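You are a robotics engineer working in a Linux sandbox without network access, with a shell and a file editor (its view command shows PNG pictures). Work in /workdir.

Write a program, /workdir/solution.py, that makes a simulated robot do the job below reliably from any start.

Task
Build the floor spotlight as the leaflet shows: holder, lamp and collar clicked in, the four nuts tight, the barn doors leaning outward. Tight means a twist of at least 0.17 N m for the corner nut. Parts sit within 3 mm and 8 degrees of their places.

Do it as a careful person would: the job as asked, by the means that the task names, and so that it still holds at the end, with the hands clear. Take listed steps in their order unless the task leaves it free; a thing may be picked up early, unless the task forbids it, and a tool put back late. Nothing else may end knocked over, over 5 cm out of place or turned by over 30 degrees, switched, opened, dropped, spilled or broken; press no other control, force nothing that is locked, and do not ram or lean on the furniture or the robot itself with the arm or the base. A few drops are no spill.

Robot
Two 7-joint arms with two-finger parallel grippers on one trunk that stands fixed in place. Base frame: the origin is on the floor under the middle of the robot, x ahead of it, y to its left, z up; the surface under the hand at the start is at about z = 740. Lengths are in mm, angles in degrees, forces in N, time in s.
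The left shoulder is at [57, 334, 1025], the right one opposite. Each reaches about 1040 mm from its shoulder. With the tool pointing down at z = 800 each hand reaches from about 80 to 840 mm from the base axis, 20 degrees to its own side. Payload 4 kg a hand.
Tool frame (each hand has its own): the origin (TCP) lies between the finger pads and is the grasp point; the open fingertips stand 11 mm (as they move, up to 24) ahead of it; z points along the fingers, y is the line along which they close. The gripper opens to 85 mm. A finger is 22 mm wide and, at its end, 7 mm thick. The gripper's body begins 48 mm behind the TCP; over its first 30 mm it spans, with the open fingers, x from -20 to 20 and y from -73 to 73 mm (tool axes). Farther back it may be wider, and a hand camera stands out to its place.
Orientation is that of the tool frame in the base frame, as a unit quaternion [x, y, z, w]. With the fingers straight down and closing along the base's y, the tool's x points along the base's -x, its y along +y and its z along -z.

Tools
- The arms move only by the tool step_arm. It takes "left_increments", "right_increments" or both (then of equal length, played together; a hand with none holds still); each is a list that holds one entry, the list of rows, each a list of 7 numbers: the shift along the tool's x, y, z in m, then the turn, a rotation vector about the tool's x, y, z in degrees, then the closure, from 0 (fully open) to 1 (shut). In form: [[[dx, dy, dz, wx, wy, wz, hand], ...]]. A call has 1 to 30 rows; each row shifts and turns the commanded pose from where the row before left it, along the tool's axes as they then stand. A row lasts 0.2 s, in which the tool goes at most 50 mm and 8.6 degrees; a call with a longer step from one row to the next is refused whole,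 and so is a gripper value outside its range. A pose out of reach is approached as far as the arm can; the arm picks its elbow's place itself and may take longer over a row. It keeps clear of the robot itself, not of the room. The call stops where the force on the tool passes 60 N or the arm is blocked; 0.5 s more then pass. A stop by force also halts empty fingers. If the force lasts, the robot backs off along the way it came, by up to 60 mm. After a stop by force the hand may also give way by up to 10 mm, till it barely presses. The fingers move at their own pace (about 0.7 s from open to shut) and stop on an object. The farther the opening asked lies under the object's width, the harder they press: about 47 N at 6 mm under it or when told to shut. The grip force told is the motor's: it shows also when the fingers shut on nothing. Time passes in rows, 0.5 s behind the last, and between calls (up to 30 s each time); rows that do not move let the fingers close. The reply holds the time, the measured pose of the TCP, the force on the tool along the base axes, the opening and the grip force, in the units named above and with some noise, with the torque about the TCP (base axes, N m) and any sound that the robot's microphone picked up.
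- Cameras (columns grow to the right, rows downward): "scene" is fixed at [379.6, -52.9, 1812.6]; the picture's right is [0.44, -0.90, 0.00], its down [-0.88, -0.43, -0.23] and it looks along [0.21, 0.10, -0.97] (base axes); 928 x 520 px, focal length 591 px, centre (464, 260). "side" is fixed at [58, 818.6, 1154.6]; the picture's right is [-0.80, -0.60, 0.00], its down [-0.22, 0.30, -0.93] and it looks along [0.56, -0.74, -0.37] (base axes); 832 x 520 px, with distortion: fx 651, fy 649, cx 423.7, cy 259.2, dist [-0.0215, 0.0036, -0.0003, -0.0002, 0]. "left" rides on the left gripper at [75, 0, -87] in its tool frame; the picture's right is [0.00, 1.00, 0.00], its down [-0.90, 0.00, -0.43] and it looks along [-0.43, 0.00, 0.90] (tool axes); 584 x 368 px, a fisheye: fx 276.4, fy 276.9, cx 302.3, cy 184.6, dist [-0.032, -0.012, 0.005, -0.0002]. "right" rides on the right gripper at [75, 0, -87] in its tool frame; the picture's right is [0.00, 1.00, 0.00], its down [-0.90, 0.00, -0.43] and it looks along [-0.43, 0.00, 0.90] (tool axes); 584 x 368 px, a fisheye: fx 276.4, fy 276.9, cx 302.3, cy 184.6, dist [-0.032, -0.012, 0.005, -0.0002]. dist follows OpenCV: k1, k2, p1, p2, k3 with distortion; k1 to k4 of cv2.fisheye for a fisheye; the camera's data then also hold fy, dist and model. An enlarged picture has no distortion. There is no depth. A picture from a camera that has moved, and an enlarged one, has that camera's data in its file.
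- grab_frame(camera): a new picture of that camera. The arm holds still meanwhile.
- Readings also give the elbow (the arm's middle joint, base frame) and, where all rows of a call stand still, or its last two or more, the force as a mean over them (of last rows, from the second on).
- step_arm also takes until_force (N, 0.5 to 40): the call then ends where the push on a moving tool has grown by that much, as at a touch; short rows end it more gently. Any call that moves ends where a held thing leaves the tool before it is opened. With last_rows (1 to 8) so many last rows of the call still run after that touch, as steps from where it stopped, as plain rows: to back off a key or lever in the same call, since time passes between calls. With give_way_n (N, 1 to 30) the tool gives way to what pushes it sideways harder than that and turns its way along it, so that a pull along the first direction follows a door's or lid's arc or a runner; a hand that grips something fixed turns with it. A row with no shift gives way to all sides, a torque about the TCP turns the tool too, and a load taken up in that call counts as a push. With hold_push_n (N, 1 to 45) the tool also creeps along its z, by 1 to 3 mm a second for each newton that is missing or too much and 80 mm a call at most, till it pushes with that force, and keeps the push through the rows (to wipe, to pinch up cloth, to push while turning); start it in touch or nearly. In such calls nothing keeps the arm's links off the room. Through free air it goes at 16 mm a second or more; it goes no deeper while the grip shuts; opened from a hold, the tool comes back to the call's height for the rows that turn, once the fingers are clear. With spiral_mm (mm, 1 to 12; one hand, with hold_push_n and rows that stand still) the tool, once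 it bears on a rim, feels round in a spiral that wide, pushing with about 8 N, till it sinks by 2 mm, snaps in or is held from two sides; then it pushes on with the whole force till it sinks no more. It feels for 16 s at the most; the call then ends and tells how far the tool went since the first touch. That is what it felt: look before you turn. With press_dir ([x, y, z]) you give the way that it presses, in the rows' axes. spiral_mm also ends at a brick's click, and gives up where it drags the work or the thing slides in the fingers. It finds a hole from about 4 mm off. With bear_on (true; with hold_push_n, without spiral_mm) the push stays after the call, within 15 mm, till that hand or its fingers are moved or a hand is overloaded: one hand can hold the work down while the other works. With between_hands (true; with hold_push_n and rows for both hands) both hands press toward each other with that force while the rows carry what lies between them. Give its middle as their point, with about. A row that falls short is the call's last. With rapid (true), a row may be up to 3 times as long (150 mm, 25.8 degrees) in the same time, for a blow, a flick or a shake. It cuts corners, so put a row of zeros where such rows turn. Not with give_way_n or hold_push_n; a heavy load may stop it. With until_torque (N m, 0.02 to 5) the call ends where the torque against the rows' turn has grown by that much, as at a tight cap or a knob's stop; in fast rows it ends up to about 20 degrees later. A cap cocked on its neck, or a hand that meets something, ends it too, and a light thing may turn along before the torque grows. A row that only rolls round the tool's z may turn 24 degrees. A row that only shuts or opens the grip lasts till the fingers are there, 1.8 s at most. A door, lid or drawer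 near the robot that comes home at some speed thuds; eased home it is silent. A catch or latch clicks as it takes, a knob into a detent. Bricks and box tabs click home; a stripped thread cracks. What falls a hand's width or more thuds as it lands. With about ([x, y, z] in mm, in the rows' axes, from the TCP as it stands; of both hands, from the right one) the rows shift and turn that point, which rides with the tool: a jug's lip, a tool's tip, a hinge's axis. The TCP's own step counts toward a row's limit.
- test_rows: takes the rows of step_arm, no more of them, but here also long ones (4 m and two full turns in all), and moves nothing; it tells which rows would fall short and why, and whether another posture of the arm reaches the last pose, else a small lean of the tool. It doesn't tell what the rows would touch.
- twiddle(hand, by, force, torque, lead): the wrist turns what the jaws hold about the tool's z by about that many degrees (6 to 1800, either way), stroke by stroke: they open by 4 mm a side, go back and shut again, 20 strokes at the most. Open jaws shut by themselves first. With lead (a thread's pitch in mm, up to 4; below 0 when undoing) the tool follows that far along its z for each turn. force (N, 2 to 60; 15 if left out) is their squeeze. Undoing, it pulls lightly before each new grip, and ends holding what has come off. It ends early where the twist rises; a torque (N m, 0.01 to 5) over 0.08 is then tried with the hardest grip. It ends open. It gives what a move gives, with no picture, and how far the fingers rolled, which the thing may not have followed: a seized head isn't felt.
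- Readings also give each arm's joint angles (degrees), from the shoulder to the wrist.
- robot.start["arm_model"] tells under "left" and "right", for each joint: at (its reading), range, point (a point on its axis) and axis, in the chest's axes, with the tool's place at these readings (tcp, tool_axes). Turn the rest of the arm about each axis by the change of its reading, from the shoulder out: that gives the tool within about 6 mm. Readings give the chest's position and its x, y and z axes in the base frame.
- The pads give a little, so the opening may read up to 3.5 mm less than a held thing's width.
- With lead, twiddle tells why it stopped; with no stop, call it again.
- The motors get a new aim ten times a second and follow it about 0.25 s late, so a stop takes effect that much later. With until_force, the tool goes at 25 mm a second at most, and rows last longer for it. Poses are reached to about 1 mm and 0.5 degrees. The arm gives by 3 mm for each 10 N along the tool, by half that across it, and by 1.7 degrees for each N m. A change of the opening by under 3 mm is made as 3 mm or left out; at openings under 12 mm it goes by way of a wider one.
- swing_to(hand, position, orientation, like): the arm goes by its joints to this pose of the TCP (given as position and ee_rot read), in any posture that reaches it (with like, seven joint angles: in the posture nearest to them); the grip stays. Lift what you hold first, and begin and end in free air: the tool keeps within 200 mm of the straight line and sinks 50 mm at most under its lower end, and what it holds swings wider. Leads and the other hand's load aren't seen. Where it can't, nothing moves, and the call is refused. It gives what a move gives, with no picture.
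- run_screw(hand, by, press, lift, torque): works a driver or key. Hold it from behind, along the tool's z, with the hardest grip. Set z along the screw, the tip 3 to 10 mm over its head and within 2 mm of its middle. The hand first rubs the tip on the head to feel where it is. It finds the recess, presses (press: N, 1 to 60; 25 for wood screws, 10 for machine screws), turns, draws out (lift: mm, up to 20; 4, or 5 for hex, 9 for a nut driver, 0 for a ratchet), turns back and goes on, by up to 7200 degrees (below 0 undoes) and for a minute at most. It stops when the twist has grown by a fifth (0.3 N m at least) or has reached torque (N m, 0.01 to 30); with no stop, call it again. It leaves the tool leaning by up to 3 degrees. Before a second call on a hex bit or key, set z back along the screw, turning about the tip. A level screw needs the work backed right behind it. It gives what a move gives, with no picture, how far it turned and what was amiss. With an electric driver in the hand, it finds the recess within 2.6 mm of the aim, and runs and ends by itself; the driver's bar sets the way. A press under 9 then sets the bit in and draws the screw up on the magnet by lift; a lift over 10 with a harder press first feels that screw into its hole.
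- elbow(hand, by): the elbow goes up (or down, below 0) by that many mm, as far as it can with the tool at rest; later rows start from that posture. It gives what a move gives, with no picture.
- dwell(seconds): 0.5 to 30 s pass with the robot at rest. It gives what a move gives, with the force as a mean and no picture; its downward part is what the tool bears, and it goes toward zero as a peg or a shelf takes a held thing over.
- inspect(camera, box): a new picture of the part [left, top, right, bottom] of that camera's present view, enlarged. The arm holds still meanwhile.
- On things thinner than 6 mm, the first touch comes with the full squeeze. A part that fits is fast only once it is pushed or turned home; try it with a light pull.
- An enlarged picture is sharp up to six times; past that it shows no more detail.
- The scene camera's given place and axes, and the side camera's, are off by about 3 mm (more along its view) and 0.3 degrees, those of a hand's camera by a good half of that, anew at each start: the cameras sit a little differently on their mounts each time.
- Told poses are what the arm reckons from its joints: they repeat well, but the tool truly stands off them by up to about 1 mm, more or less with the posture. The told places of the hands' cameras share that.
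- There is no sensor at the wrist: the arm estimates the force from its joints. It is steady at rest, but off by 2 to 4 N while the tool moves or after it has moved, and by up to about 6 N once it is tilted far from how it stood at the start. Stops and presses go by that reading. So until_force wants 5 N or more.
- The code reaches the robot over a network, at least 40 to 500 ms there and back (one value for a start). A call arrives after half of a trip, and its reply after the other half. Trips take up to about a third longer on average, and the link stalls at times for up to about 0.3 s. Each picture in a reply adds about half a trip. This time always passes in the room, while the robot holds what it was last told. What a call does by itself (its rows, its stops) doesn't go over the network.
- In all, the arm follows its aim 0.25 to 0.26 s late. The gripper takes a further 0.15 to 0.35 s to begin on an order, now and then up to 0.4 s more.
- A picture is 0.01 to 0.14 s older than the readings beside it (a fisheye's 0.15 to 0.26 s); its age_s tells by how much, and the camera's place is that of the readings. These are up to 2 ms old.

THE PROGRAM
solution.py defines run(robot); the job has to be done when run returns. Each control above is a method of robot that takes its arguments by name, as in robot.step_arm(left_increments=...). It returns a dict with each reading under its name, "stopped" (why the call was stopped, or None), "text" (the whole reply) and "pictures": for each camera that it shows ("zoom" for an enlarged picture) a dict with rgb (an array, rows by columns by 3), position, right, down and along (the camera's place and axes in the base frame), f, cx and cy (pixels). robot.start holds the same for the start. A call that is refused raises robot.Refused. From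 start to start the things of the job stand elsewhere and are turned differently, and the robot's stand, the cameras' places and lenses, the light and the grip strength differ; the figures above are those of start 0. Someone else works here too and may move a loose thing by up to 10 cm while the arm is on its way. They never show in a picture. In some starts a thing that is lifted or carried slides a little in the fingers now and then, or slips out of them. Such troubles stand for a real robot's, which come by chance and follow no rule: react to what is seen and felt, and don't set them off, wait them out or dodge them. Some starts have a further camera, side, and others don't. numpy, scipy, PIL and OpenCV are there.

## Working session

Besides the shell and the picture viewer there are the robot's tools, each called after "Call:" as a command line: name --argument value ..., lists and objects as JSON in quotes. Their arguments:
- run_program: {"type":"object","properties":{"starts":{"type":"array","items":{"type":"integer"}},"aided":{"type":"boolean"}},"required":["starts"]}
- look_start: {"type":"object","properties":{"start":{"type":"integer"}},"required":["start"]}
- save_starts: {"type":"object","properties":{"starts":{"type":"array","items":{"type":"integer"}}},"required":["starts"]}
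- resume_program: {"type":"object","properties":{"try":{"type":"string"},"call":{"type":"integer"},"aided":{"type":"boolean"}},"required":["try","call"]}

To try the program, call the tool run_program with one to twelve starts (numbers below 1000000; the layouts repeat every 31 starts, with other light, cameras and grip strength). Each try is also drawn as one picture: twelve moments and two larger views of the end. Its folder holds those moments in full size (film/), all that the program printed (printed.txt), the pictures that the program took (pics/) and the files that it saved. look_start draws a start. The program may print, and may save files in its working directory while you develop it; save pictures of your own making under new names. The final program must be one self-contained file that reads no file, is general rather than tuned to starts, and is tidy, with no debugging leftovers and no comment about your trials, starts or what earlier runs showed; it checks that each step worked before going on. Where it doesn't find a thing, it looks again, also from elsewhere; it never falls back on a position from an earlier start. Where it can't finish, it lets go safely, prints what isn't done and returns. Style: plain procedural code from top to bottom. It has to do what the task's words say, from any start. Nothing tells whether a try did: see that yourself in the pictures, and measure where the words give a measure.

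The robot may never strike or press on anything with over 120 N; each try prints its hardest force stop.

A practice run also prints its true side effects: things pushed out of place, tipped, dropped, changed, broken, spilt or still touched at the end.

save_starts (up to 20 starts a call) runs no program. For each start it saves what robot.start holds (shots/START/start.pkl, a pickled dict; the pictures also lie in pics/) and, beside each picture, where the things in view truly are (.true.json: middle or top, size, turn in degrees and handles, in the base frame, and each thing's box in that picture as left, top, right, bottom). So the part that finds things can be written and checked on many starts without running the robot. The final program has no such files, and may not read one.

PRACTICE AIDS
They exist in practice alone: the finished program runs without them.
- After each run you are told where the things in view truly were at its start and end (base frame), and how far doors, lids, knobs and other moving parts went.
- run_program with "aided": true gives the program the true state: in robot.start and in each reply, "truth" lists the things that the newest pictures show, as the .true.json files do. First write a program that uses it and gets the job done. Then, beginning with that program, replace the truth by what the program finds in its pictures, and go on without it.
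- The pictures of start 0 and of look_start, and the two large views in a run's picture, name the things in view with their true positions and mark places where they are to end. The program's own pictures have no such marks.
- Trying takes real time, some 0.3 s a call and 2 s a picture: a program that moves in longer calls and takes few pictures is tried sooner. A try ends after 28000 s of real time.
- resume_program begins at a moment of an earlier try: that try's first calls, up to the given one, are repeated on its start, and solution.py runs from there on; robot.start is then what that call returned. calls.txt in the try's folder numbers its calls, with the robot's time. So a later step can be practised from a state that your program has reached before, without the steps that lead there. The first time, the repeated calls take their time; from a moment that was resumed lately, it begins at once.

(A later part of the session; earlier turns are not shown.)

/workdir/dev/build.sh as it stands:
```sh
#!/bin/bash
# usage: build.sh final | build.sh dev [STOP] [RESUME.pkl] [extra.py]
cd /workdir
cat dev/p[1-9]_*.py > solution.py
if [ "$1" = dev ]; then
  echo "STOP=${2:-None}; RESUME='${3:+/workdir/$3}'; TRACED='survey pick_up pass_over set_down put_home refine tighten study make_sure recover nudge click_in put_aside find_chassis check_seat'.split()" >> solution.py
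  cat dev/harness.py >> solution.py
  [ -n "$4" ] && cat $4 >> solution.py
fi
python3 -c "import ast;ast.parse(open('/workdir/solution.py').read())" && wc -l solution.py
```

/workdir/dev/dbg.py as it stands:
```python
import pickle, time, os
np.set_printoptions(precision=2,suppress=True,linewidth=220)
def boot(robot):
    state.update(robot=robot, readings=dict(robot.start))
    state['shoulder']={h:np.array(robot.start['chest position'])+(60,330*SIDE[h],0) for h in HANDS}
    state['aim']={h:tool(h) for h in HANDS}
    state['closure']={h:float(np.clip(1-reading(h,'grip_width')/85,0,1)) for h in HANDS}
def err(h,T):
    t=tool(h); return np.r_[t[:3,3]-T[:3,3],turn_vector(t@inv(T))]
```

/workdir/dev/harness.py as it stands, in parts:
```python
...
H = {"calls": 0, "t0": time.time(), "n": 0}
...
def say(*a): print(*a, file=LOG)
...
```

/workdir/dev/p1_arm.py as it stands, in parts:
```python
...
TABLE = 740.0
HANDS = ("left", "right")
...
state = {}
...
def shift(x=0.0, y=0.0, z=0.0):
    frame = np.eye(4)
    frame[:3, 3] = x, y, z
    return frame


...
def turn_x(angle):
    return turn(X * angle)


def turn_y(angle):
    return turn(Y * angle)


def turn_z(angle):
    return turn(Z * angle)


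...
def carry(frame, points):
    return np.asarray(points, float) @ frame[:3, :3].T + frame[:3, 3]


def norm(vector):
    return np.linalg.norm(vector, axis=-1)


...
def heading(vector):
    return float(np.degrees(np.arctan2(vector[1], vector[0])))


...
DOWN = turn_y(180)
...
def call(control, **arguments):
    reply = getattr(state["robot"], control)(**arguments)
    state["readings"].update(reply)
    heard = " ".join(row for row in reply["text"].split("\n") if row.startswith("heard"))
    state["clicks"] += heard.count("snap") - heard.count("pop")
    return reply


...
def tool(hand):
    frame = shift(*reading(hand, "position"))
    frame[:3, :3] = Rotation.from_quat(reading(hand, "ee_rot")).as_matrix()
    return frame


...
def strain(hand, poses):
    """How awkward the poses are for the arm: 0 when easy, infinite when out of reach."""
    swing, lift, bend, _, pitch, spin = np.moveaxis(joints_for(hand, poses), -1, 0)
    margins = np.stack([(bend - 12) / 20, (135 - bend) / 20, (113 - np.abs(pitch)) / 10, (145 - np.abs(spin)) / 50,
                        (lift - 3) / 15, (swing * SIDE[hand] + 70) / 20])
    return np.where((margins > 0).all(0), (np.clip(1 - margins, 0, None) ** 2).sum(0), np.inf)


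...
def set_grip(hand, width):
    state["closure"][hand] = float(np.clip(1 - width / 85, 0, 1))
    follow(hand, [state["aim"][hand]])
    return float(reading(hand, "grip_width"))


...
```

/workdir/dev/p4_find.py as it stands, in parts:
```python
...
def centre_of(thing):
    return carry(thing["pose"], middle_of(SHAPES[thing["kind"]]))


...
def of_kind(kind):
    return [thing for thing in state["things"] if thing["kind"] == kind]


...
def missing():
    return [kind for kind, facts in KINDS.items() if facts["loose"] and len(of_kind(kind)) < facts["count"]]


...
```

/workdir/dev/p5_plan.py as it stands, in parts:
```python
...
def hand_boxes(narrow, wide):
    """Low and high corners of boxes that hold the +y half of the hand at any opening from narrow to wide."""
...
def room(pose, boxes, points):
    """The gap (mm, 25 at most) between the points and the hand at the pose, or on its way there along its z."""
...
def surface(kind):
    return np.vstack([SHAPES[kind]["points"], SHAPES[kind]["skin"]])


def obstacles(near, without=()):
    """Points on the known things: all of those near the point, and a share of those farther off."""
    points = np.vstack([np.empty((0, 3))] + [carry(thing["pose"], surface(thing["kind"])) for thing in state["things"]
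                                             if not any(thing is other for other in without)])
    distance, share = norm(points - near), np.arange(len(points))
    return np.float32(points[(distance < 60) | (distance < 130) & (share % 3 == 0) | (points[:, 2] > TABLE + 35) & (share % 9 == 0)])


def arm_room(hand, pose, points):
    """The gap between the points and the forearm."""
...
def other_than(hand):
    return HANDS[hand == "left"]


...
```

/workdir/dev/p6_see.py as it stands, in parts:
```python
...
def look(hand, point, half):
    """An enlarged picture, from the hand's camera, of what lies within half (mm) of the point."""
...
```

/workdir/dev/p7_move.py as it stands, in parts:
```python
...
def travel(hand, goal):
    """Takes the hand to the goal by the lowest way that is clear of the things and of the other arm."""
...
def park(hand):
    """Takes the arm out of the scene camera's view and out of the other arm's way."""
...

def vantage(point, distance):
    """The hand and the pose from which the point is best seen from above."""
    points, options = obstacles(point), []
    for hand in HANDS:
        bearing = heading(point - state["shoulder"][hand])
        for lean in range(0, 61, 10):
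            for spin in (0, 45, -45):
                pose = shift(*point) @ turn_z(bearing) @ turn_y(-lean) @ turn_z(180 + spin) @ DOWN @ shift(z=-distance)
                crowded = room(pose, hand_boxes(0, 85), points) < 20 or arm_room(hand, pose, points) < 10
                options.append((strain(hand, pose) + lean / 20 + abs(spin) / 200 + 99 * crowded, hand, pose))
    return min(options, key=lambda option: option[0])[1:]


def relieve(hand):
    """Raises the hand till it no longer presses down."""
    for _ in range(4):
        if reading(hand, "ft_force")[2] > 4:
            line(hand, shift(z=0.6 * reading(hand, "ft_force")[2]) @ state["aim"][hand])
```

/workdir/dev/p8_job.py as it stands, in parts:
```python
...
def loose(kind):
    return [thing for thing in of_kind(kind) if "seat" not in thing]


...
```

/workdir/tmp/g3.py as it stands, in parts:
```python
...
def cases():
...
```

View /workdir/tmp/m.png

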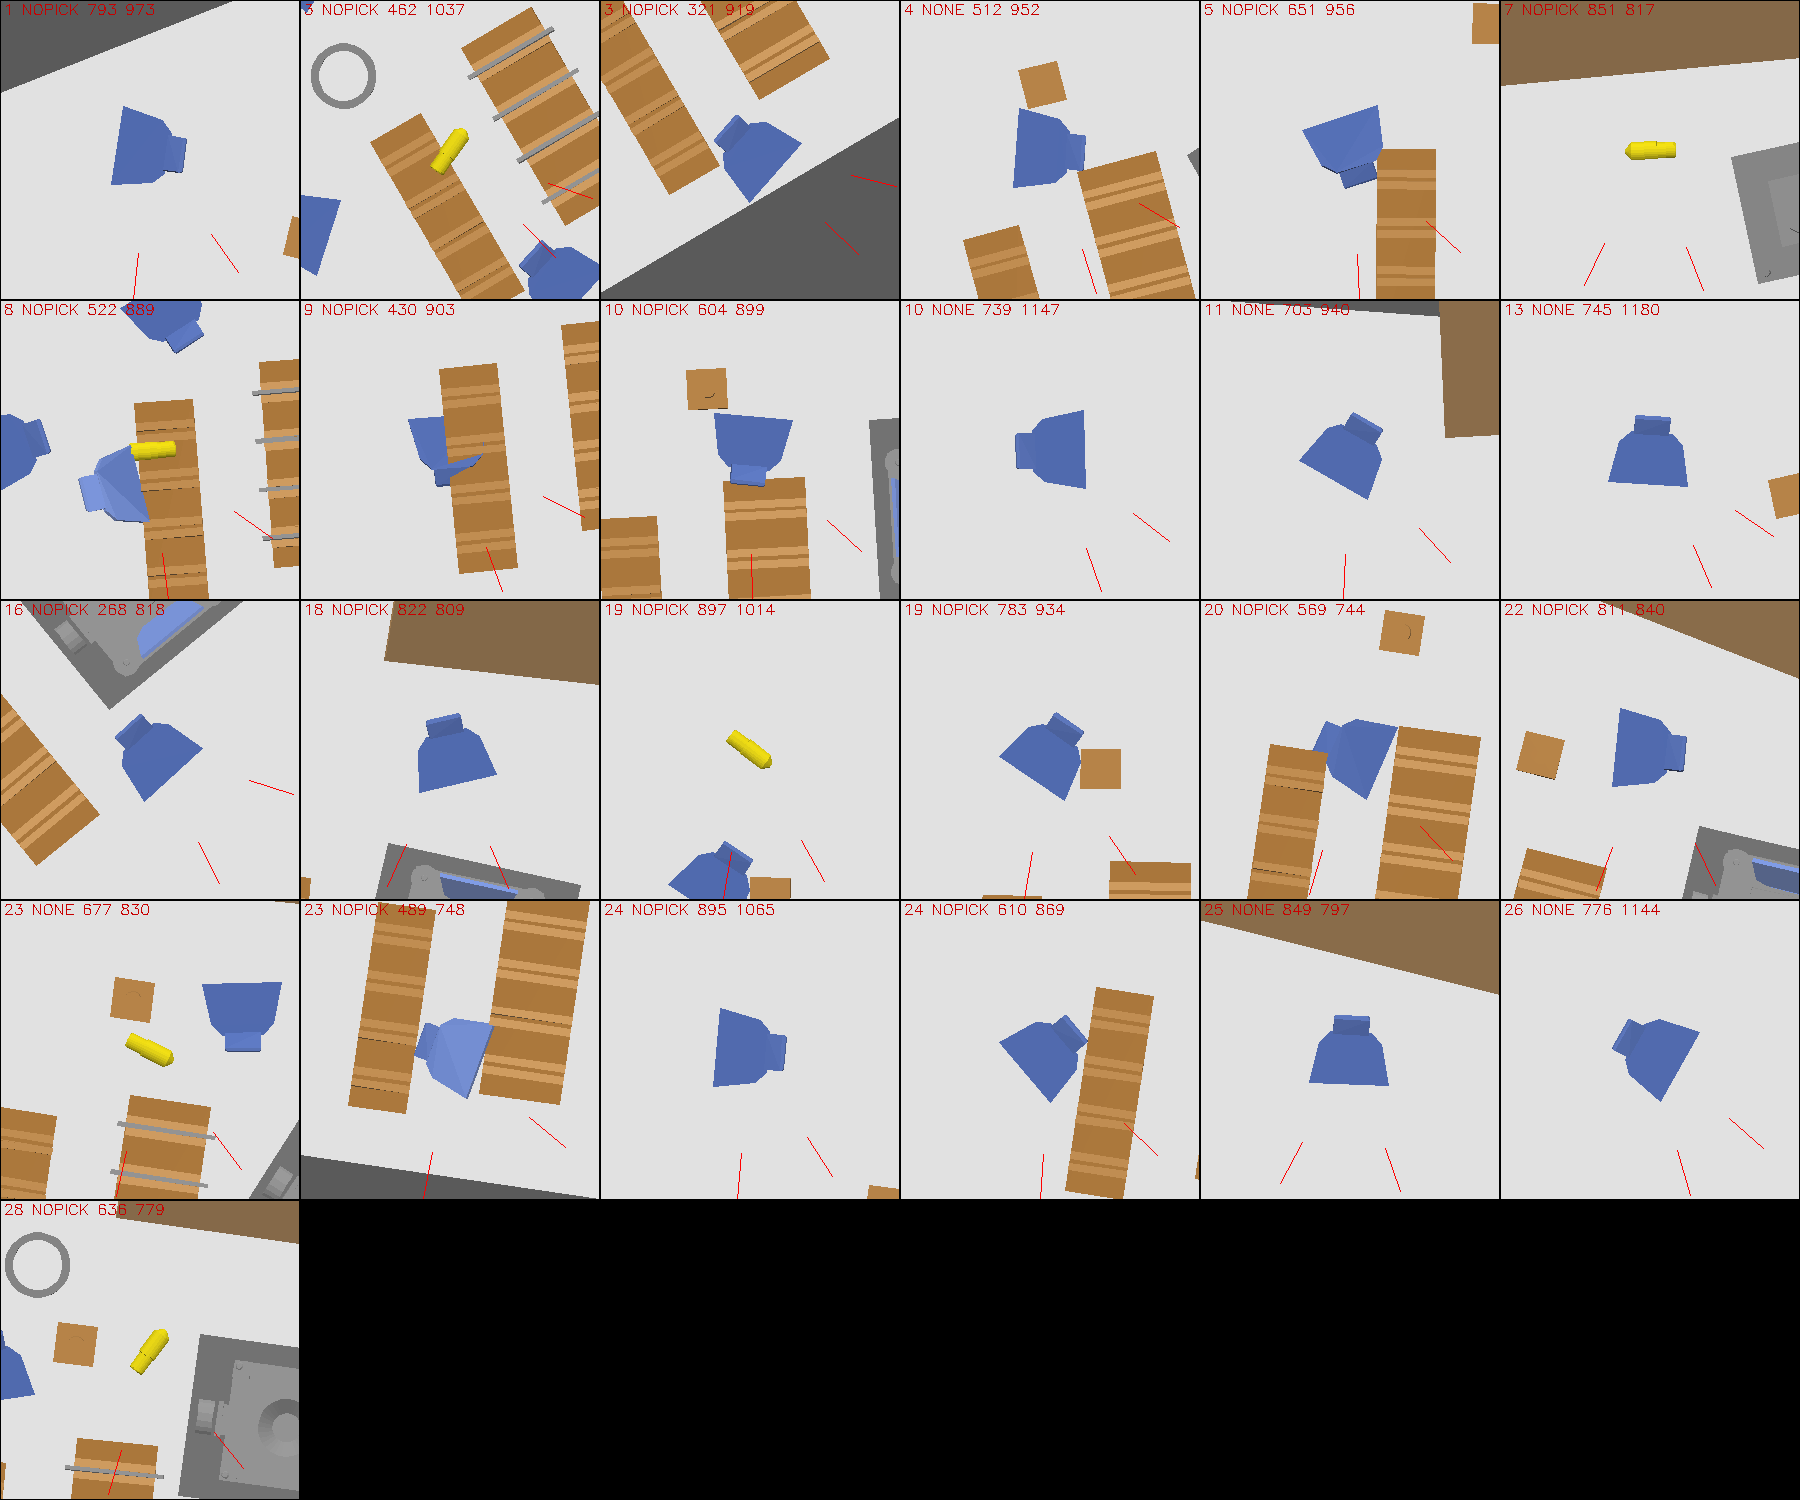

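```bash
cd /workdir
python3 - <<'EOF'
s=open('dev/p7_move.py').read()
a=s.index('def vantage'); b=s.index('def relieve')
s=s[:a]+'''def vantage(point, distance):
    """The hand that best sees the point from above, and two poses, side by side, from which to look."""
    points, options = obstacles(point), []
    for hand in HANDS:
        outward = shift(*point) @ turn_z(heading(point - state["shoulder"][hand]))
        for lean in range(-10, 61, 10):
            for spin in (180, 135, 225):
                poses = np.array([outward @ turn_y(-lean) @ turn_x(roll) @ turn_z(spin) @ DOWN @ shift(z=-distance) for roll in (-14, 14)])
                crowded = any(room(pose, hand_boxes(0, 85), points) < 20 or arm_room(hand, pose, points) < 10 for pose in poses)
                options.append((strain(hand, poses).max() + abs(lean - 10) / 20 + abs(spin - 180) / 200 + 99 * crowded, hand, poses))
    return min(options, key=lambda option: option[0])[1:]


'''+s[b:]
open('dev/p7_move.py','w').write(s)
EOF
cat > tmp/x_st.py <<'EOF'
def seek(): pass
def build():
    from scipy.spatial import cKDTree
    todo=[]
    for t in loose('leaf')+loose('lamp'):
        d=cKDTree(obstacles(centre_of(t),[t])).query(carry(t['pose'],surface(t['kind'])))[0].min()
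        if t.get('unsure') or d<4: todo.append((t['kind'],np.append(centre_of(t)[:2],TABLE+10),100))
    say('missing',missing(),'todo',todo)
    call('grab_frame',camera='scene')
    for x in H['truth']:
        k={'barn door leaf':'leaf','spill ring':'ring'}.get(x['name'])
        if k and min([norm(centre_of(t)[:2]-x['centre'][:2]) for t in of_kind(k)]+[99])>25: todo.append((k,np.array([x['centre'][0]+60,x['centre'][1]-70,TABLE]),150))
    out=[]
    for kind,point,half in todo:
        hand,poses=vantage(point,1.8*half); park(other_than(hand)); set_grip(hand,85); pics=[]
        for pose in poses:
            travel(hand,pose); look(hand,point,half); pics.append((state['readings']['pictures']['zoom'],state['correction'][hand],tool(hand)))
        out.append((kind,point,half,pics,H['truth']))
    pickle.dump((out,state['things'],state['table']),open('study.pkl','wb'))
    raise KeyboardInterrupt
EOF
dev/build.sh dev 20 "" tmp/x_st.py
```

```text
1940 solution.py
```

Call:
run_program --starts '[3,5,8,9,10,16,17,20,23,27]' --aided true

```text
start 3: the program ran to its end; ended at 42 s after 34 calls; force stops 0; side effects: none; picture: runs/024_start3/film.png
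truly, at the start (base frame, mm): spotlight chassis middle [520.0, 362.0, 806.0], turned -50.0 degrees; reflector middle [571.0, 571.0, 755.0], turned 69.0 degrees; spill ring middle [460.0, 754.0, 750.0], turned 172.0 degrees; louvred panel middle [371.0, 544.0, 786.0], turned -59.0 degrees; plain panel middle [407.0, 565.0, 786.0], turned -59.0 degrees; louvred panel middle [443.0, 587.0, 786.0], turned -59.0 degrees; plain panel middle [480.0, 608.0, 786.0], turned -59.0 degrees; lens mount middle [765.0, 341.0, 755.0], turned 36.0 degrees; stepped lens middle [684.0, 67.0, 749.0], turned 102.0 degrees; amber filter middle [708.0, 195.0, 752.0], turned -13.0 degrees; barn door leaf middle [431.0, 479.0, 744.0], turned 26.0 degrees; barn door leaf middle [287.0, 570.0, 744.0], turned -42.0 degrees; barn door leaf middle [559.0, 796.0, 744.0], turned -30.0 degrees; barn door leaf middle [328.0, 796.0, 744.0], turned -18.0 degrees; lamp holder middle [577.0, 892.0, 752.0], turned 127.0 degrees; lamp capsule middle [394.0, 660.0, 752.0], turned -66.0 degrees
truly, at the end (base frame, mm): spotlight chassis middle [520.0, 362.0, 806.0], turned -50.0 degrees; reflector middle [571.0, 571.0, 755.0], turned 69.0 degrees; spill ring middle [460.0, 754.0, 750.0], turned 172.0 degrees; louvred panel middle [371.0, 544.0, 786.0], turned -59.0 degrees; plain panel middle [407.0, 565.0, 786.0], turned -59.0 degrees; louvred panel middle [443.0, 587.0, 786.0], turned -59.0 degrees; plain panel middle [480.0, 608.0, 786.0], turned -59.0 degrees; lens mount middle [765.0, 341.0, 755.0], turned 36.0 degrees; stepped lens middle [684.0, 67.0, 749.0], turned 102.0 degrees; amber filter middle [708.0, 195.0, 752.0], turned -13.0 degrees; barn door leaf middle [431.0, 479.0, 744.0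], turned 26.0 degrees; barn door leaf middle [287.0, 570.0, 744.0], turned -42.0 degrees; barn door leaf middle [559.0, 796.0, 744.0], turned -30.0 degrees; barn door leaf middle [328.0, 796.0, 744.0], turned -18.0 degrees; lamp holder middle [577.0, 892.0, 752.0], turned 127.0 degrees; lamp capsule middle [394.0, 660.0, 752.0], turned -66.0 degrees
calls 34 sim 42 real 61 cpu 9 steps 0

start 5: the program ran to its end; ended at 73 s after 49 calls; force stops 0; side effects: none; picture: runs/024_start5/film.png
truly, at the start (base frame, mm): spotlight chassis middle [709.0, 21.0, 806.0], turned -82.0 degrees; reflector middle [777.0, 330.0, 755.0], turned -168.0 degrees; spill ring middle [1016.0, 340.0, 750.0], turned -137.0 degrees; louvred panel middle [584.0, 202.0, 786.0], turned -90.0 degrees; plain panel middle [626.0, 202.0, 786.0], turned -90.0 degrees; louvred panel middle [668.0, 201.0, 786.0], turned -90.0 degrees; plain panel middle [710.0, 201.0, 786.0], turned -90.0 degrees; lens mount middle [785.0, -265.0, 751.0], turned 106.0 degrees; stepped lens middle [677.0, -148.0, 749.0], turned 177.0 degrees; amber filter middle [585.0, -120.0, 752.0], turned 180.0 degrees; barn door leaf middle [599.0, 363.0, 752.0], turned 103.0 degrees; barn door leaf middle [532.0, 235.0, 747.0], turned 97.0 degrees; barn door leaf middle [755.0, 474.0, 744.0], turned 1.0 degrees; barn door leaf middle [708.0, 369.0, 743.0], turned -72.0 degrees; lamp holder middle [884.0, 141.0, 752.0], turned 9.0 degrees; lamp capsule middle [633.0, 438.0, 747.0], turned 155.0 degrees
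truly, at the end (base frame, mm): spotlight chassis middle [709.0, 21.0, 806.0], turned -82.0 degrees; reflector middle [777.0, 330.0, 755.0], turned -168.0 degrees; spill ring middle [1016.0, 340.0, 750.0], turned -137.0 degrees; louvred panel middle [584.0, 202.0, 786.0], turned -90.0 degrees; plain panel middle [626.0, 202.0, 786.0], turned -90.0 degrees; louvred panel middle [668.0, 201.0, 786.0], turned -90.0 degrees; plain panel middle [710.0, 201.0, 786.0], turned -90.0 degrees; lens mount middle [785.0, -265.0, 751.0], turned 106.0 degrees; stepped lens middle [677.0, -148.0, 749.0], turned 177.0 degrees; amber filter middle [585.0, -120.0, 752.0], turned 180.0 degrees; barn door leaf middle [599.0, 363.0, 752.0], turned 103.0 degrees; barn door leaf middle [532.0, 235.0, 747.0], turned 97.0 degrees; barn door leaf middle [755.0, 474.0, 744.0], turned 1.0 degrees; barn door leaf middle [708.0, 369.0, 743.0], turned -72.0 degrees; lamp holder middle [884.0, 141.0, 752.0], turned 9.0 degrees; lamp capsule middle [633.0, 438.0, 747.0], turned 155.0 degrees
calls 49 sim 72 real 89 cpu 13 steps 0

start 8: the program ran to its end; ended at 48 s after 35 calls; force stops 0; side effects: none; picture: runs/024_start8/film.png
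truly, at the start (base frame, mm): spotlight chassis middle [702.0, 119.0, 806.0], turned -161.0 degrees; reflector middle [688.0, 491.0, 755.0], turned -43.0 degrees; spill ring middle [867.0, 322.0, 750.0], turned 66.0 degrees; louvred panel middle [508.0, 253.0, 786.0], turned -86.0 degrees; plain panel middle [549.0, 256.0, 786.0], turned -86.0 degrees; louvred panel middle [591.0, 259.0, 786.0], turned -86.0 degrees; plain panel middle [633.0, 262.0, 786.0], turned -86.0 degrees; lens mount middle [715.0, -129.0, 755.0], turned -170.0 degrees; stepped lens middle [493.0, 65.0, 749.0], turned -14.0 degrees; amber filter middle [548.0, -37.0, 752.0], turned -59.0 degrees; barn door leaf middle [543.0, 439.0, 744.0], turned 13.0 degrees; barn door leaf middle [478.0, 154.0, 744.0], turned -78.0 degrees; barn door leaf middle [584.0, 514.0, 744.0], turned -162.0 degrees; barn door leaf middle [697.0, 376.0, 744.0], turned 123.0 degrees; lamp holder middle [565.0, 138.0, 752.0], turned 130.0 degrees; lamp capsule middle [581.0, 391.0, 753.0], turned 5.0 degrees
truly, at the end (base frame, mm): spotlight chassis middle [702.0, 119.0, 806.0], turned -161.0 degrees; reflector middle [688.0, 491.0, 755.0], turned -43.0 degrees; spill ring middle [867.0, 322.0, 750.0], turned 66.0 degrees; louvred panel middle [508.0, 253.0, 786.0], turned -86.0 degrees; plain panel middle [549.0, 256.0, 786.0], turned -86.0 degrees; louvred panel middle [591.0, 259.0, 786.0], turned -86.0 degrees; plain panel middle [633.0, 262.0, 786.0], turned -86.0 degrees; lens mount middle [715.0, -129.0, 755.0], turned -170.0 degrees; stepped lens middle [493.0, 65.0, 749.0], turned -14.0 degrees; amber filter middle [548.0, -37.0, 752.0], turned -59.0 degrees; barn door leaf middle [543.0, 439.0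, 744.0], turned 13.0 degrees; barn door leaf middle [478.0, 154.0, 744.0], turned -78.0 degrees; barn door leaf middle [584.0, 514.0, 744.0], turned -162.0 degrees; barn door leaf middle [697.0, 376.0, 744.0], turned 123.0 degrees; lamp holder middle [565.0, 138.0, 752.0], turned 130.0 degrees; lamp capsule middle [581.0, 391.0, 753.0], turned 5.0 degrees
calls 35 sim 48 real 61 cpu 11 steps 0

start 9: the program ran to its end; ended at 72 s after 48 calls; force stops 0; side effects: none; picture: runs/024_start9/film.png
truly, at the start (base frame, mm): spotlight chassis middle [572.0, 193.0, 806.0], turned 105.0 degrees; reflector middle [618.0, 589.0, 755.0], turned 7.0 degrees; spill ring middle [527.0, 584.0, 750.0], turned -51.0 degrees; louvred panel middle [427.0, 342.0, 786.0], turned -84.0 degrees; plain panel middle [469.0, 346.0, 786.0], turned -84.0 degrees; louvred panel middle [511.0, 350.0, 786.0], turned -84.0 degrees; plain panel middle [552.0, 354.0, 786.0], turned -84.0 degrees; lens mount middle [689.0, -35.0, 753.0], turned 147.0 degrees; stepped lens middle [386.0, 201.0, 749.0], turned 16.0 degrees; amber filter middle [458.0, -10.0, 752.0], turned 34.0 degrees; barn door leaf middle [399.0, 493.0, 755.0], turned -175.0 degrees; barn door leaf middle [431.0, 593.0, 744.0], turned 84.0 degrees; barn door leaf middle [329.0, 380.0, 744.0], turned 2.0 degrees; barn door leaf middle [470.0, 483.0, 759.0], turned -87.0 degrees; lamp holder middle [583.0, 445.0, 752.0], turned -60.0 degrees; lamp capsule middle [447.0, 244.0, 747.0], turned -149.0 degrees
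truly, at the end (base frame, mm): spotlight chassis middle [572.0, 193.0, 806.0], turned 105.0 degrees; reflector middle [618.0, 589.0, 755.0], turned 7.0 degrees; spill ring middle [527.0, 584.0, 750.0], turned -51.0 degrees; louvred panel middle [427.0, 342.0, 786.0], turned -84.0 degrees; plain panel middle [469.0, 346.0, 786.0], turned -84.0 degrees; louvred panel middle [511.0, 350.0, 786.0], turned -84.0 degrees; plain panel middle [552.0, 354.0, 786.0], turned -84.0 degrees; lens mount middle [689.0, -35.0, 753.0], turned 147.0 degrees; stepped lens middle [386.0, 201.0, 749.0], turned 16.0 degrees; amber filter middle [458.0, -10.0, 752.0], turned 34.0 degrees; barn door leaf middle [399.0, 493.0, 755.0], turned -175.0 degrees; barn door leaf middle [431.0, 593.0, 744.0], turned 84.0 degrees; barn door leaf middle [329.0, 380.0, 744.0], turned 2.0 degrees; barn door leaf middle [470.0, 483.0, 759.0], turned -87.0 degrees; lamp holder middle [583.0, 445.0, 752.0], turned -60.0 degrees; lamp capsule middle [447.0, 244.0, 747.0], turned -149.0 degrees
calls 48 sim 71 real 94 cpu 12 steps 0

start 10: the program ran to its end; ended at 57 s after 36 calls; force stops 0; side effects: none; picture: runs/024_start10/film.png
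truly, at the start (base frame, mm): spotlight chassis middle [611.0, 157.0, 806.0], turned -177.0 degrees; reflector middle [834.0, 411.0, 755.0], turned 22.0 degrees; spill ring middle [422.0, 350.0, 750.0], turned -116.0 degrees; louvred panel middle [489.0, 316.0, 786.0], turned -87.0 degrees; plain panel middle [531.0, 318.0, 786.0], turned -87.0 degrees; louvred panel middle [573.0, 320.0, 786.0], turned -87.0 degrees; plain panel middle [615.0, 323.0, 786.0], turned -87.0 degrees; lens mount middle [745.0, -64.0, 754.0], turned 29.0 degrees; stepped lens middle [794.0, -266.0, 749.0], turned -123.0 degrees; amber filter middle [555.0, -223.0, 752.0], turned 141.0 degrees; barn door leaf middle [666.0, 336.0, 746.0], turned 85.0 degrees; barn door leaf middle [757.0, 583.0, 744.0], turned 1.0 degrees; barn door leaf middle [432.0, 217.0, 744.0], turned -54.0 degrees; barn door leaf middle [549.0, 608.0, 744.0], turned 2.0 degrees; lamp holder middle [738.0, 512.0, 752.0], turned -56.0 degrees; lamp capsule middle [794.0, 267.0, 747.0], turned -172.0 degrees
truly, at the end (base frame, mm): spotlight chassis middle [611.0, 157.0, 806.0], turned -177.0 degrees; reflector middle [834.0, 411.0, 755.0], turned 22.0 degrees; spill ring middle [422.0, 350.0, 750.0], turned -116.0 degrees; louvred panel middle [489.0, 316.0, 786.0], turned -87.0 degrees; plain panel middle [531.0, 318.0, 786.0], turned -87.0 degrees; louvred panel middle [573.0, 320.0, 786.0], turned -87.0 degrees; plain panel middle [615.0, 323.0, 786.0], turned -87.0 degrees; lens mount middle [745.0, -64.0, 754.0], turned 29.0 degrees; stepped lens middle [794.0, -266.0, 749.0], turned -123.0 degrees; amber filter middle [555.0, -223.0, 752.0], turned 141.0 degrees; barn door leaf middle [666.0, 336.0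, 746.0], turned 85.0 degrees; barn door leaf middle [757.0, 583.0, 744.0], turned 1.0 degrees; barn door leaf middle [432.0, 217.0, 744.0], turned -54.0 degrees; barn door leaf middle [549.0, 608.0, 744.0], turned 2.0 degrees; lamp holder middle [738.0, 512.0, 752.0], turned -56.0 degrees; lamp capsule middle [794.0, 267.0, 747.0], turned -172.0 degrees
calls 36 sim 56 real 72 cpu 8 steps 0

start 16: the program ran to its end; ended at 79 s after 41 calls; force stops 0; side effects: none; picture: runs/024_start16/film.png
truly, at the start (base frame, mm): spotlight chassis middle [440.0, 472.0, 806.0], turned -51.0 degrees; reflector middle [210.0, 499.0, 755.0], turned -47.0 degrees; spill ring middle [149.0, 791.0, 750.0], turned -59.0 degrees; louvred panel middle [239.0, 547.0, 786.0], turned -51.0 degrees; plain panel middle [271.0, 574.0, 786.0], turned -51.0 degrees; louvred panel middle [304.0, 600.0, 786.0], turned -51.0 degrees; plain panel middle [337.0, 627.0, 786.0], turned -51.0 degrees; lens mount middle [802.0, 299.0, 747.0], turned 76.0 degrees; stepped lens middle [367.0, 333.0, 749.0], turned -108.0 degrees; amber filter middle [528.0, 350.0, 752.0], turned -54.0 degrees; barn door leaf middle [72.0, 709.0, 744.0], turned 54.0 degrees; barn door leaf middle [296.0, 459.0, 744.0], turned -47.0 degrees; barn door leaf middle [343.0, 901.0, 744.0], turned -103.0 degrees; barn door leaf middle [480.0, 628.0, 744.0], turned -6.0 degrees; lamp holder middle [300.0, 697.0, 752.0], turned -89.0 degrees; lamp capsule middle [381.0, 679.0, 747.0], turned 5.0 degrees
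truly, at the end (base frame, mm): spotlight chassis middle [440.0, 472.0, 806.0], turned -51.0 degrees; reflector middle [210.0, 499.0, 755.0], turned -47.0 degrees; spill ring middle [149.0, 791.0, 750.0], turned -59.0 degrees; louvred panel middle [239.0, 547.0, 786.0], turned -51.0 degrees; plain panel middle [271.0, 574.0, 786.0], turned -51.0 degrees; louvred panel middle [304.0, 600.0, 786.0], turned -51.0 degrees; plain panel middle [337.0, 627.0, 786.0], turned -51.0 degrees; lens mount middle [802.0, 299.0, 747.0], turned 76.0 degrees; stepped lens middle [367.0, 333.0, 749.0], turned -108.0 degrees; amber filter middle [528.0, 350.0, 752.0], turned -54.0 degrees; barn door leaf middle [72.0, 709.0, 744.0], turned 54.0 degrees; barn door leaf middle [296.0, 459.0, 744.0], turned -47.0 degrees; barn door leaf middle [343.0, 901.0, 744.0], turned -103.0 degrees; barn door leaf middle [480.0, 628.0, 744.0], turned -6.0 degrees; lamp holder middle [300.0, 697.0, 752.0], turned -89.0 degrees; lamp capsule middle [381.0, 679.0, 747.0], turned 5.0 degrees
calls 41 sim 78 real 106 cpu 31 steps 0

start 17: the program ran to its end; ended at 52 s after 41 calls; force stops 0; side effects: none; picture: runs/024_start17/film.png
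truly, at the start (base frame, mm): spotlight chassis middle [629.0, 180.0, 806.0], turned -78.0 degrees; reflector middle [621.0, 463.0, 755.0], turned 85.0 degrees; spill ring middle [619.0, 601.0, 750.0], turned -119.0 degrees; louvred panel middle [451.0, 297.0, 786.0], turned -77.0 degrees; plain panel middle [492.0, 307.0, 786.0], turned -77.0 degrees; louvred panel middle [533.0, 316.0, 786.0], turned -77.0 degrees; plain panel middle [574.0, 326.0, 786.0], turned -77.0 degrees; lens mount middle [667.0, -13.0, 753.0], turned 9.0 degrees; stepped lens middle [524.0, -62.0, 749.0], turned -96.0 degrees; amber filter middle [803.0, -159.0, 752.0], turned -22.0 degrees; barn door leaf middle [386.0, 313.0, 746.0], turned 25.0 degrees; barn door leaf middle [363.0, 533.0, 744.0], turned -113.0 degrees; barn door leaf middle [469.0, 424.0, 774.0], turned 103.0 degrees; barn door leaf middle [774.0, 505.0, 744.0], turned -151.0 degrees; lamp holder middle [739.0, 326.0, 752.0], turned -137.0 degrees; lamp capsule middle [744.0, 223.0, 747.0], turned 142.0 degrees
truly, at the end (base frame, mm): spotlight chassis middle [629.0, 180.0, 806.0], turned -78.0 degrees; reflector middle [621.0, 463.0, 755.0], turned 85.0 degrees; spill ring middle [619.0, 601.0, 750.0], turned -119.0 degrees; louvred panel middle [451.0, 297.0, 786.0], turned -77.0 degrees; plain panel middle [492.0, 307.0, 786.0], turned -77.0 degrees; louvred panel middle [533.0, 316.0, 786.0], turned -77.0 degrees; plain panel middle [574.0, 326.0, 786.0], turned -77.0 degrees; lens mount middle [667.0, -13.0, 753.0], turned 9.0 degrees; stepped lens middle [524.0, -62.0, 749.0], turned -96.0 degrees; amber filter middle [803.0, -159.0, 752.0], turned -22.0 degrees; barn door leaf middle [386.0, 313.0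, 746.0], turned 25.0 degrees; barn door leaf middle [363.0, 533.0, 744.0], turned -113.0 degrees; barn door leaf middle [469.0, 424.0, 774.0], turned 103.0 degrees; barn door leaf middle [774.0, 505.0, 744.0], turned -151.0 degrees; lamp holder middle [739.0, 326.0, 752.0], turned -137.0 degrees; lamp capsule middle [744.0, 223.0, 747.0], turned 142.0 degrees
calls 41 sim 51 real 76 cpu 12 steps 0

start 20: the program ran to its end; ended at 62 s after 42 calls; force stops 0; side effects: none; picture: runs/024_start20/film.png
truly, at the start (base frame, mm): spotlight chassis middle [615.0, -92.0, 806.0], turned 152.0 degrees; reflector middle [844.0, 291.0, 755.0], turned 70.0 degrees; spill ring middle [632.0, 408.0, 750.0], turned -25.0 degrees; louvred panel middle [468.0, 122.0, 786.0], turned -98.0 degrees; plain panel middle [510.0, 116.0, 786.0], turned -98.0 degrees; louvred panel middle [551.0, 110.0, 786.0], turned -98.0 degrees; plain panel middle [593.0, 104.0, 786.0], turned -98.0 degrees; lens mount middle [532.0, -302.0, 753.0], turned 162.0 degrees; stepped lens middle [412.0, -68.0, 749.0], turned 120.0 degrees; amber filter middle [383.0, -165.0, 752.0], turned 78.0 degrees; barn door leaf middle [530.0, 355.0, 744.0], turned 25.0 degrees; barn door leaf middle [457.0, 18.0, 744.0], turned -39.0 degrees; barn door leaf middle [670.0, 88.0, 749.0], turned 105.0 degrees; barn door leaf middle [603.0, 179.0, 745.0], turned 156.0 degrees; lamp holder middle [679.0, 313.0, 752.0], turned -19.0 degrees; lamp capsule middle [776.0, 108.0, 747.0], turned -14.0 degrees
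truly, at the end (base frame, mm): spotlight chassis middle [615.0, -92.0, 806.0], turned 152.0 degrees; reflector middle [844.0, 291.0, 755.0], turned 70.0 degrees; spill ring middle [632.0, 408.0, 750.0], turned -25.0 degrees; louvred panel middle [468.0, 122.0, 786.0], turned -98.0 degrees; plain panel middle [510.0, 116.0, 786.0], turned -98.0 degrees; louvred panel middle [551.0, 110.0, 786.0], turned -98.0 degrees; plain panel middle [593.0, 104.0, 786.0], turned -98.0 degrees; lens mount middle [532.0, -302.0, 753.0], turned 162.0 degrees; stepped lens middle [412.0, -68.0, 749.0], turned 120.0 degrees; amber filter middle [383.0, -165.0, 752.0], turned 78.0 degrees; barn door leaf middle [530.0, 355.0, 744.0], turned 25.0 degrees; barn door leaf middle [457.0, 18.0, 744.0], turned -39.0 degrees; barn door leaf middle [670.0, 88.0, 749.0], turned 105.0 degrees; barn door leaf middle [603.0, 179.0, 745.0], turned 156.0 degrees; lamp holder middle [679.0, 313.0, 752.0], turned -19.0 degrees; lamp capsule middle [776.0, 108.0, 747.0], turned -14.0 degrees
calls 42 sim 61 real 81 cpu 10 steps 0

start 23: the program ran to its end; ended at 56 s after 35 calls; force stops 0; side effects: none; picture: runs/024_start23/film.png
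truly, at the start (base frame, mm): spotlight chassis middle [564.0, -5.0, 806.0], turned 58.0 degrees; reflector middle [865.0, 213.0, 755.0], turned 111.0 degrees; spill ring middle [549.0, 461.0, 750.0], turned -179.0 degrees; louvred panel middle [522.0, 166.0, 786.0], turned -98.0 degrees; plain panel middle [565.0, 164.0, 786.0], turned -98.0 degrees; louvred panel middle [607.0, 158.0, 786.0], turned -98.0 degrees; plain panel middle [648.0, 152.0, 786.0], turned -98.0 degrees; lens mount middle [692.0, -212.0, 754.0], turned 91.0 degrees; stepped lens middle [514.0, -465.0, 749.0], turned 65.0 degrees; amber filter middle [734.0, -99.0, 752.0], turned -168.0 degrees; barn door leaf middle [443.0, 61.0, 744.0], turned 79.0 degrees; barn door leaf middle [539.0, 234.0, 753.0], turned 161.0 degrees; barn door leaf middle [844.0, 387.0, 744.0], turned 150.0 degrees; barn door leaf middle [746.0, 86.0, 744.0], turned 91.0 degrees; lamp holder middle [454.0, 154.0, 752.0], turned 65.0 degrees; lamp capsule middle [717.0, 166.0, 748.0], turned 155.0 degrees
truly, at the end (base frame, mm): spotlight chassis middle [564.0, -5.0, 806.0], turned 58.0 degrees; reflector middle [865.0, 213.0, 755.0], turned 111.0 degrees; spill ring middle [549.0, 461.0, 750.0], turned -179.0 degrees; louvred panel middle [522.0, 166.0, 786.0], turned -98.0 degrees; plain panel middle [565.0, 164.0, 786.0], turned -98.0 degrees; louvred panel middle [607.0, 158.0, 786.0], turned -98.0 degrees; plain panel middle [648.0, 152.0, 786.0], turned -98.0 degrees; lens mount middle [692.0, -212.0, 754.0], turned 91.0 degrees; stepped lens middle [514.0, -465.0, 749.0], turned 65.0 degrees; amber filter middle [734.0, -99.0, 752.0], turned -168.0 degrees; barn door leaf middle [443.0, 61.0, 744.0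], turned 79.0 degrees; barn door leaf middle [539.0, 234.0, 753.0], turned 161.0 degrees; barn door leaf middle [844.0, 387.0, 744.0], turned 150.0 degrees; barn door leaf middle [746.0, 86.0, 744.0], turned 91.0 degrees; lamp holder middle [454.0, 154.0, 752.0], turned 65.0 degrees; lamp capsule middle [717.0, 166.0, 748.0], turned 155.0 degrees
calls 35 sim 56 real 71 cpu 10 steps 0

start 27: the program ran to its end; ended at 53 s after 34 calls; force stops 0; side effects: none; picture: runs/024_start27/film.png
truly, at the start (base frame, mm): spotlight chassis middle [493.0, 207.0, 806.0], turned 113.0 degrees; reflector middle [318.0, 373.0, 755.0], turned -168.0 degrees; spill ring middle [341.0, 611.0, 750.0], turned -48.0 degrees; louvred panel middle [382.0, 340.0, 786.0], turned -76.0 degrees; plain panel middle [423.0, 350.0, 786.0], turned -76.0 degrees; louvred panel middle [464.0, 360.0, 786.0], turned -76.0 degrees; plain panel middle [504.0, 369.0, 786.0], turned -76.0 degrees; lens mount middle [643.0, 35.0, 755.0], turned -77.0 degrees; stepped lens middle [733.0, -89.0, 749.0], turned 58.0 degrees; amber filter middle [571.0, -220.0, 752.0], turned 5.0 degrees; barn door leaf middle [533.0, 447.0, 744.0], turned -138.0 degrees; barn door leaf middle [669.0, 539.0, 744.0], turned -36.0 degrees; barn door leaf middle [437.0, 652.0, 744.0], turned -95.0 degrees; barn door leaf middle [484.0, 524.0, 751.0], turned -103.0 degrees; lamp holder middle [325.0, 504.0, 752.0], turned 10.0 degrees; lamp capsule middle [609.0, 287.0, 747.0], turned 153.0 degrees
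truly, at the end (base frame, mm): spotlight chassis middle [493.0, 207.0, 806.0], turned 113.0 degrees; reflector middle [318.0, 373.0, 755.0], turned -168.0 degrees; spill ring middle [341.0, 611.0, 750.0], turned -48.0 degrees; louvred panel middle [382.0, 340.0, 786.0], turned -76.0 degrees; plain panel middle [423.0, 350.0, 786.0], turned -76.0 degrees; louvred panel middle [464.0, 360.0, 786.0], turned -76.0 degrees; plain panel middle [504.0, 369.0, 786.0], turned -76.0 degrees; lens mount middle [643.0, 35.0, 755.0], turned -77.0 degrees; stepped lens middle [733.0, -89.0, 749.0], turned 58.0 degrees; amber filter middle [571.0, -220.0, 752.0], turned 5.0 degrees; barn door leaf middle [533.0, 447.0, 744.0], turned -138.0 degrees; barn door leaf middle [669.0, 539.0, 744.0], turned -36.0 degrees; barn door leaf middle [437.0, 652.0, 744.0], turned -95.0 degrees; barn door leaf middle [484.0, 524.0, 751.0], turned -103.0 degrees; lamp holder middle [325.0, 504.0, 752.0], turned 10.0 degrees; lamp capsule middle [609.0, 287.0, 747.0], turned 153.0 degrees
calls 34 sim 53 real 64 cpu 10 steps 0
```

```bash
cd /workdir && ls dev tmp runs | head -150 && wc -l dev/p*.py dev/harness.py && cat dev/build.sh
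```

```text
dev:
build.sh
dbg.py
e1.py
e2.py
e3.py
e4.py
e5.py
e6.py
harness.py
kin_test.py
lib0.py
meas.py
mont.py
old_p1_arm.py
ov.sh
p1_arm.py
p2_mesh.py
p3_parts.py
p4_find.py
p5_plan.py
p6_see.py
p7_move.py
p8_job.py

runs:
003_start3
005_start0
006_start0
007_start11
007_start16
008_start0
009_start0
010_start0
010_start1
010_start10
010_start11
010_start2
010_start3
010_start4
010_start5
010_start6
010_start7
010_start8
010_start9
011_start12
011_start13
011_start14
011_start15
011_start16
011_start17
011_start18
011_start19
011_start20
011_start21
012_start22
012_start23
012_start24
012_start25
012_start26
012_start27
012_start28
012_start29
012_start30
013_start0
014_start0
015_start0
016_start0
017_start0
018_start0
019_start0
020_start0
021_start0
022_start0
023_start0
024_start10
024_start16
024_start17
024_start20
024_start23
024_start27
024_start3
024_start5
024_start8
024_start9

tmp:
a.txt
b.txt
c0left.pkl
c1.py
cases.txt
d1.py
f1.py
f2.py
f3.py
f4.py
f5.py
g1.py
g2.py
g3.py
grips.pkl
h1.py
l1.py
m.png
m1.py
m2.py
m3.py
m4.py
m5.py
m6.py
o4.png
r1.py
s0.pkl
s0.png
s1.pkl
s1.png
s10.pkl
s10.png
s11.pkl
s11.png
s12.pkl
s12.png
s13.pkl
s13.png
s14.pkl
s14.png
s15.pkl
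s15.png
s16.pkl
s16.png
s17.pkl
s17.png
s18.pkl
s18.png
s19.pkl
s19.png
s2.pkl
s2.png
s20.pkl
s20.png
s21.pkl
s21.png
s22.pkl
s22.png
s23.pkl
s23.png
s24.pkl
s24.png
s25.pkl
  196 dev/p1_arm.py
  188 dev/p2_mesh.py
  148 dev/p3_parts.py
  258 dev/p4_find.py
  282 dev/p5_plan.py
  110 dev/p6_see.py
  114 dev/p7_move.py
  531 dev/p8_job.py
   92 dev/harness.py
 1919 total
#!/bin/bash
# usage: build.sh final | build.sh dev [STOP] [RESUME.pkl] [extra.py]
cd /workdir
cat dev/p[1-9]_*.py > solution.py
if [ "$1" = dev ]; then
  echo "STOP=${2:-None}; RESUME='${3:+/workdir/$3}'; TRACED='survey pick_up pass_over set_down put_home refine tighten study make_sure recover nudge click_in put_aside find_chassis check_seat'.split()" >> solution.py
  cat dev/harness.py >> solution.py
  [ -n "$4" ] && cat $4 >> solution.py
fi
python3 -c "import ast;ast.parse(open('/workdir/solution.py').read())" && wc -l solution.py
```

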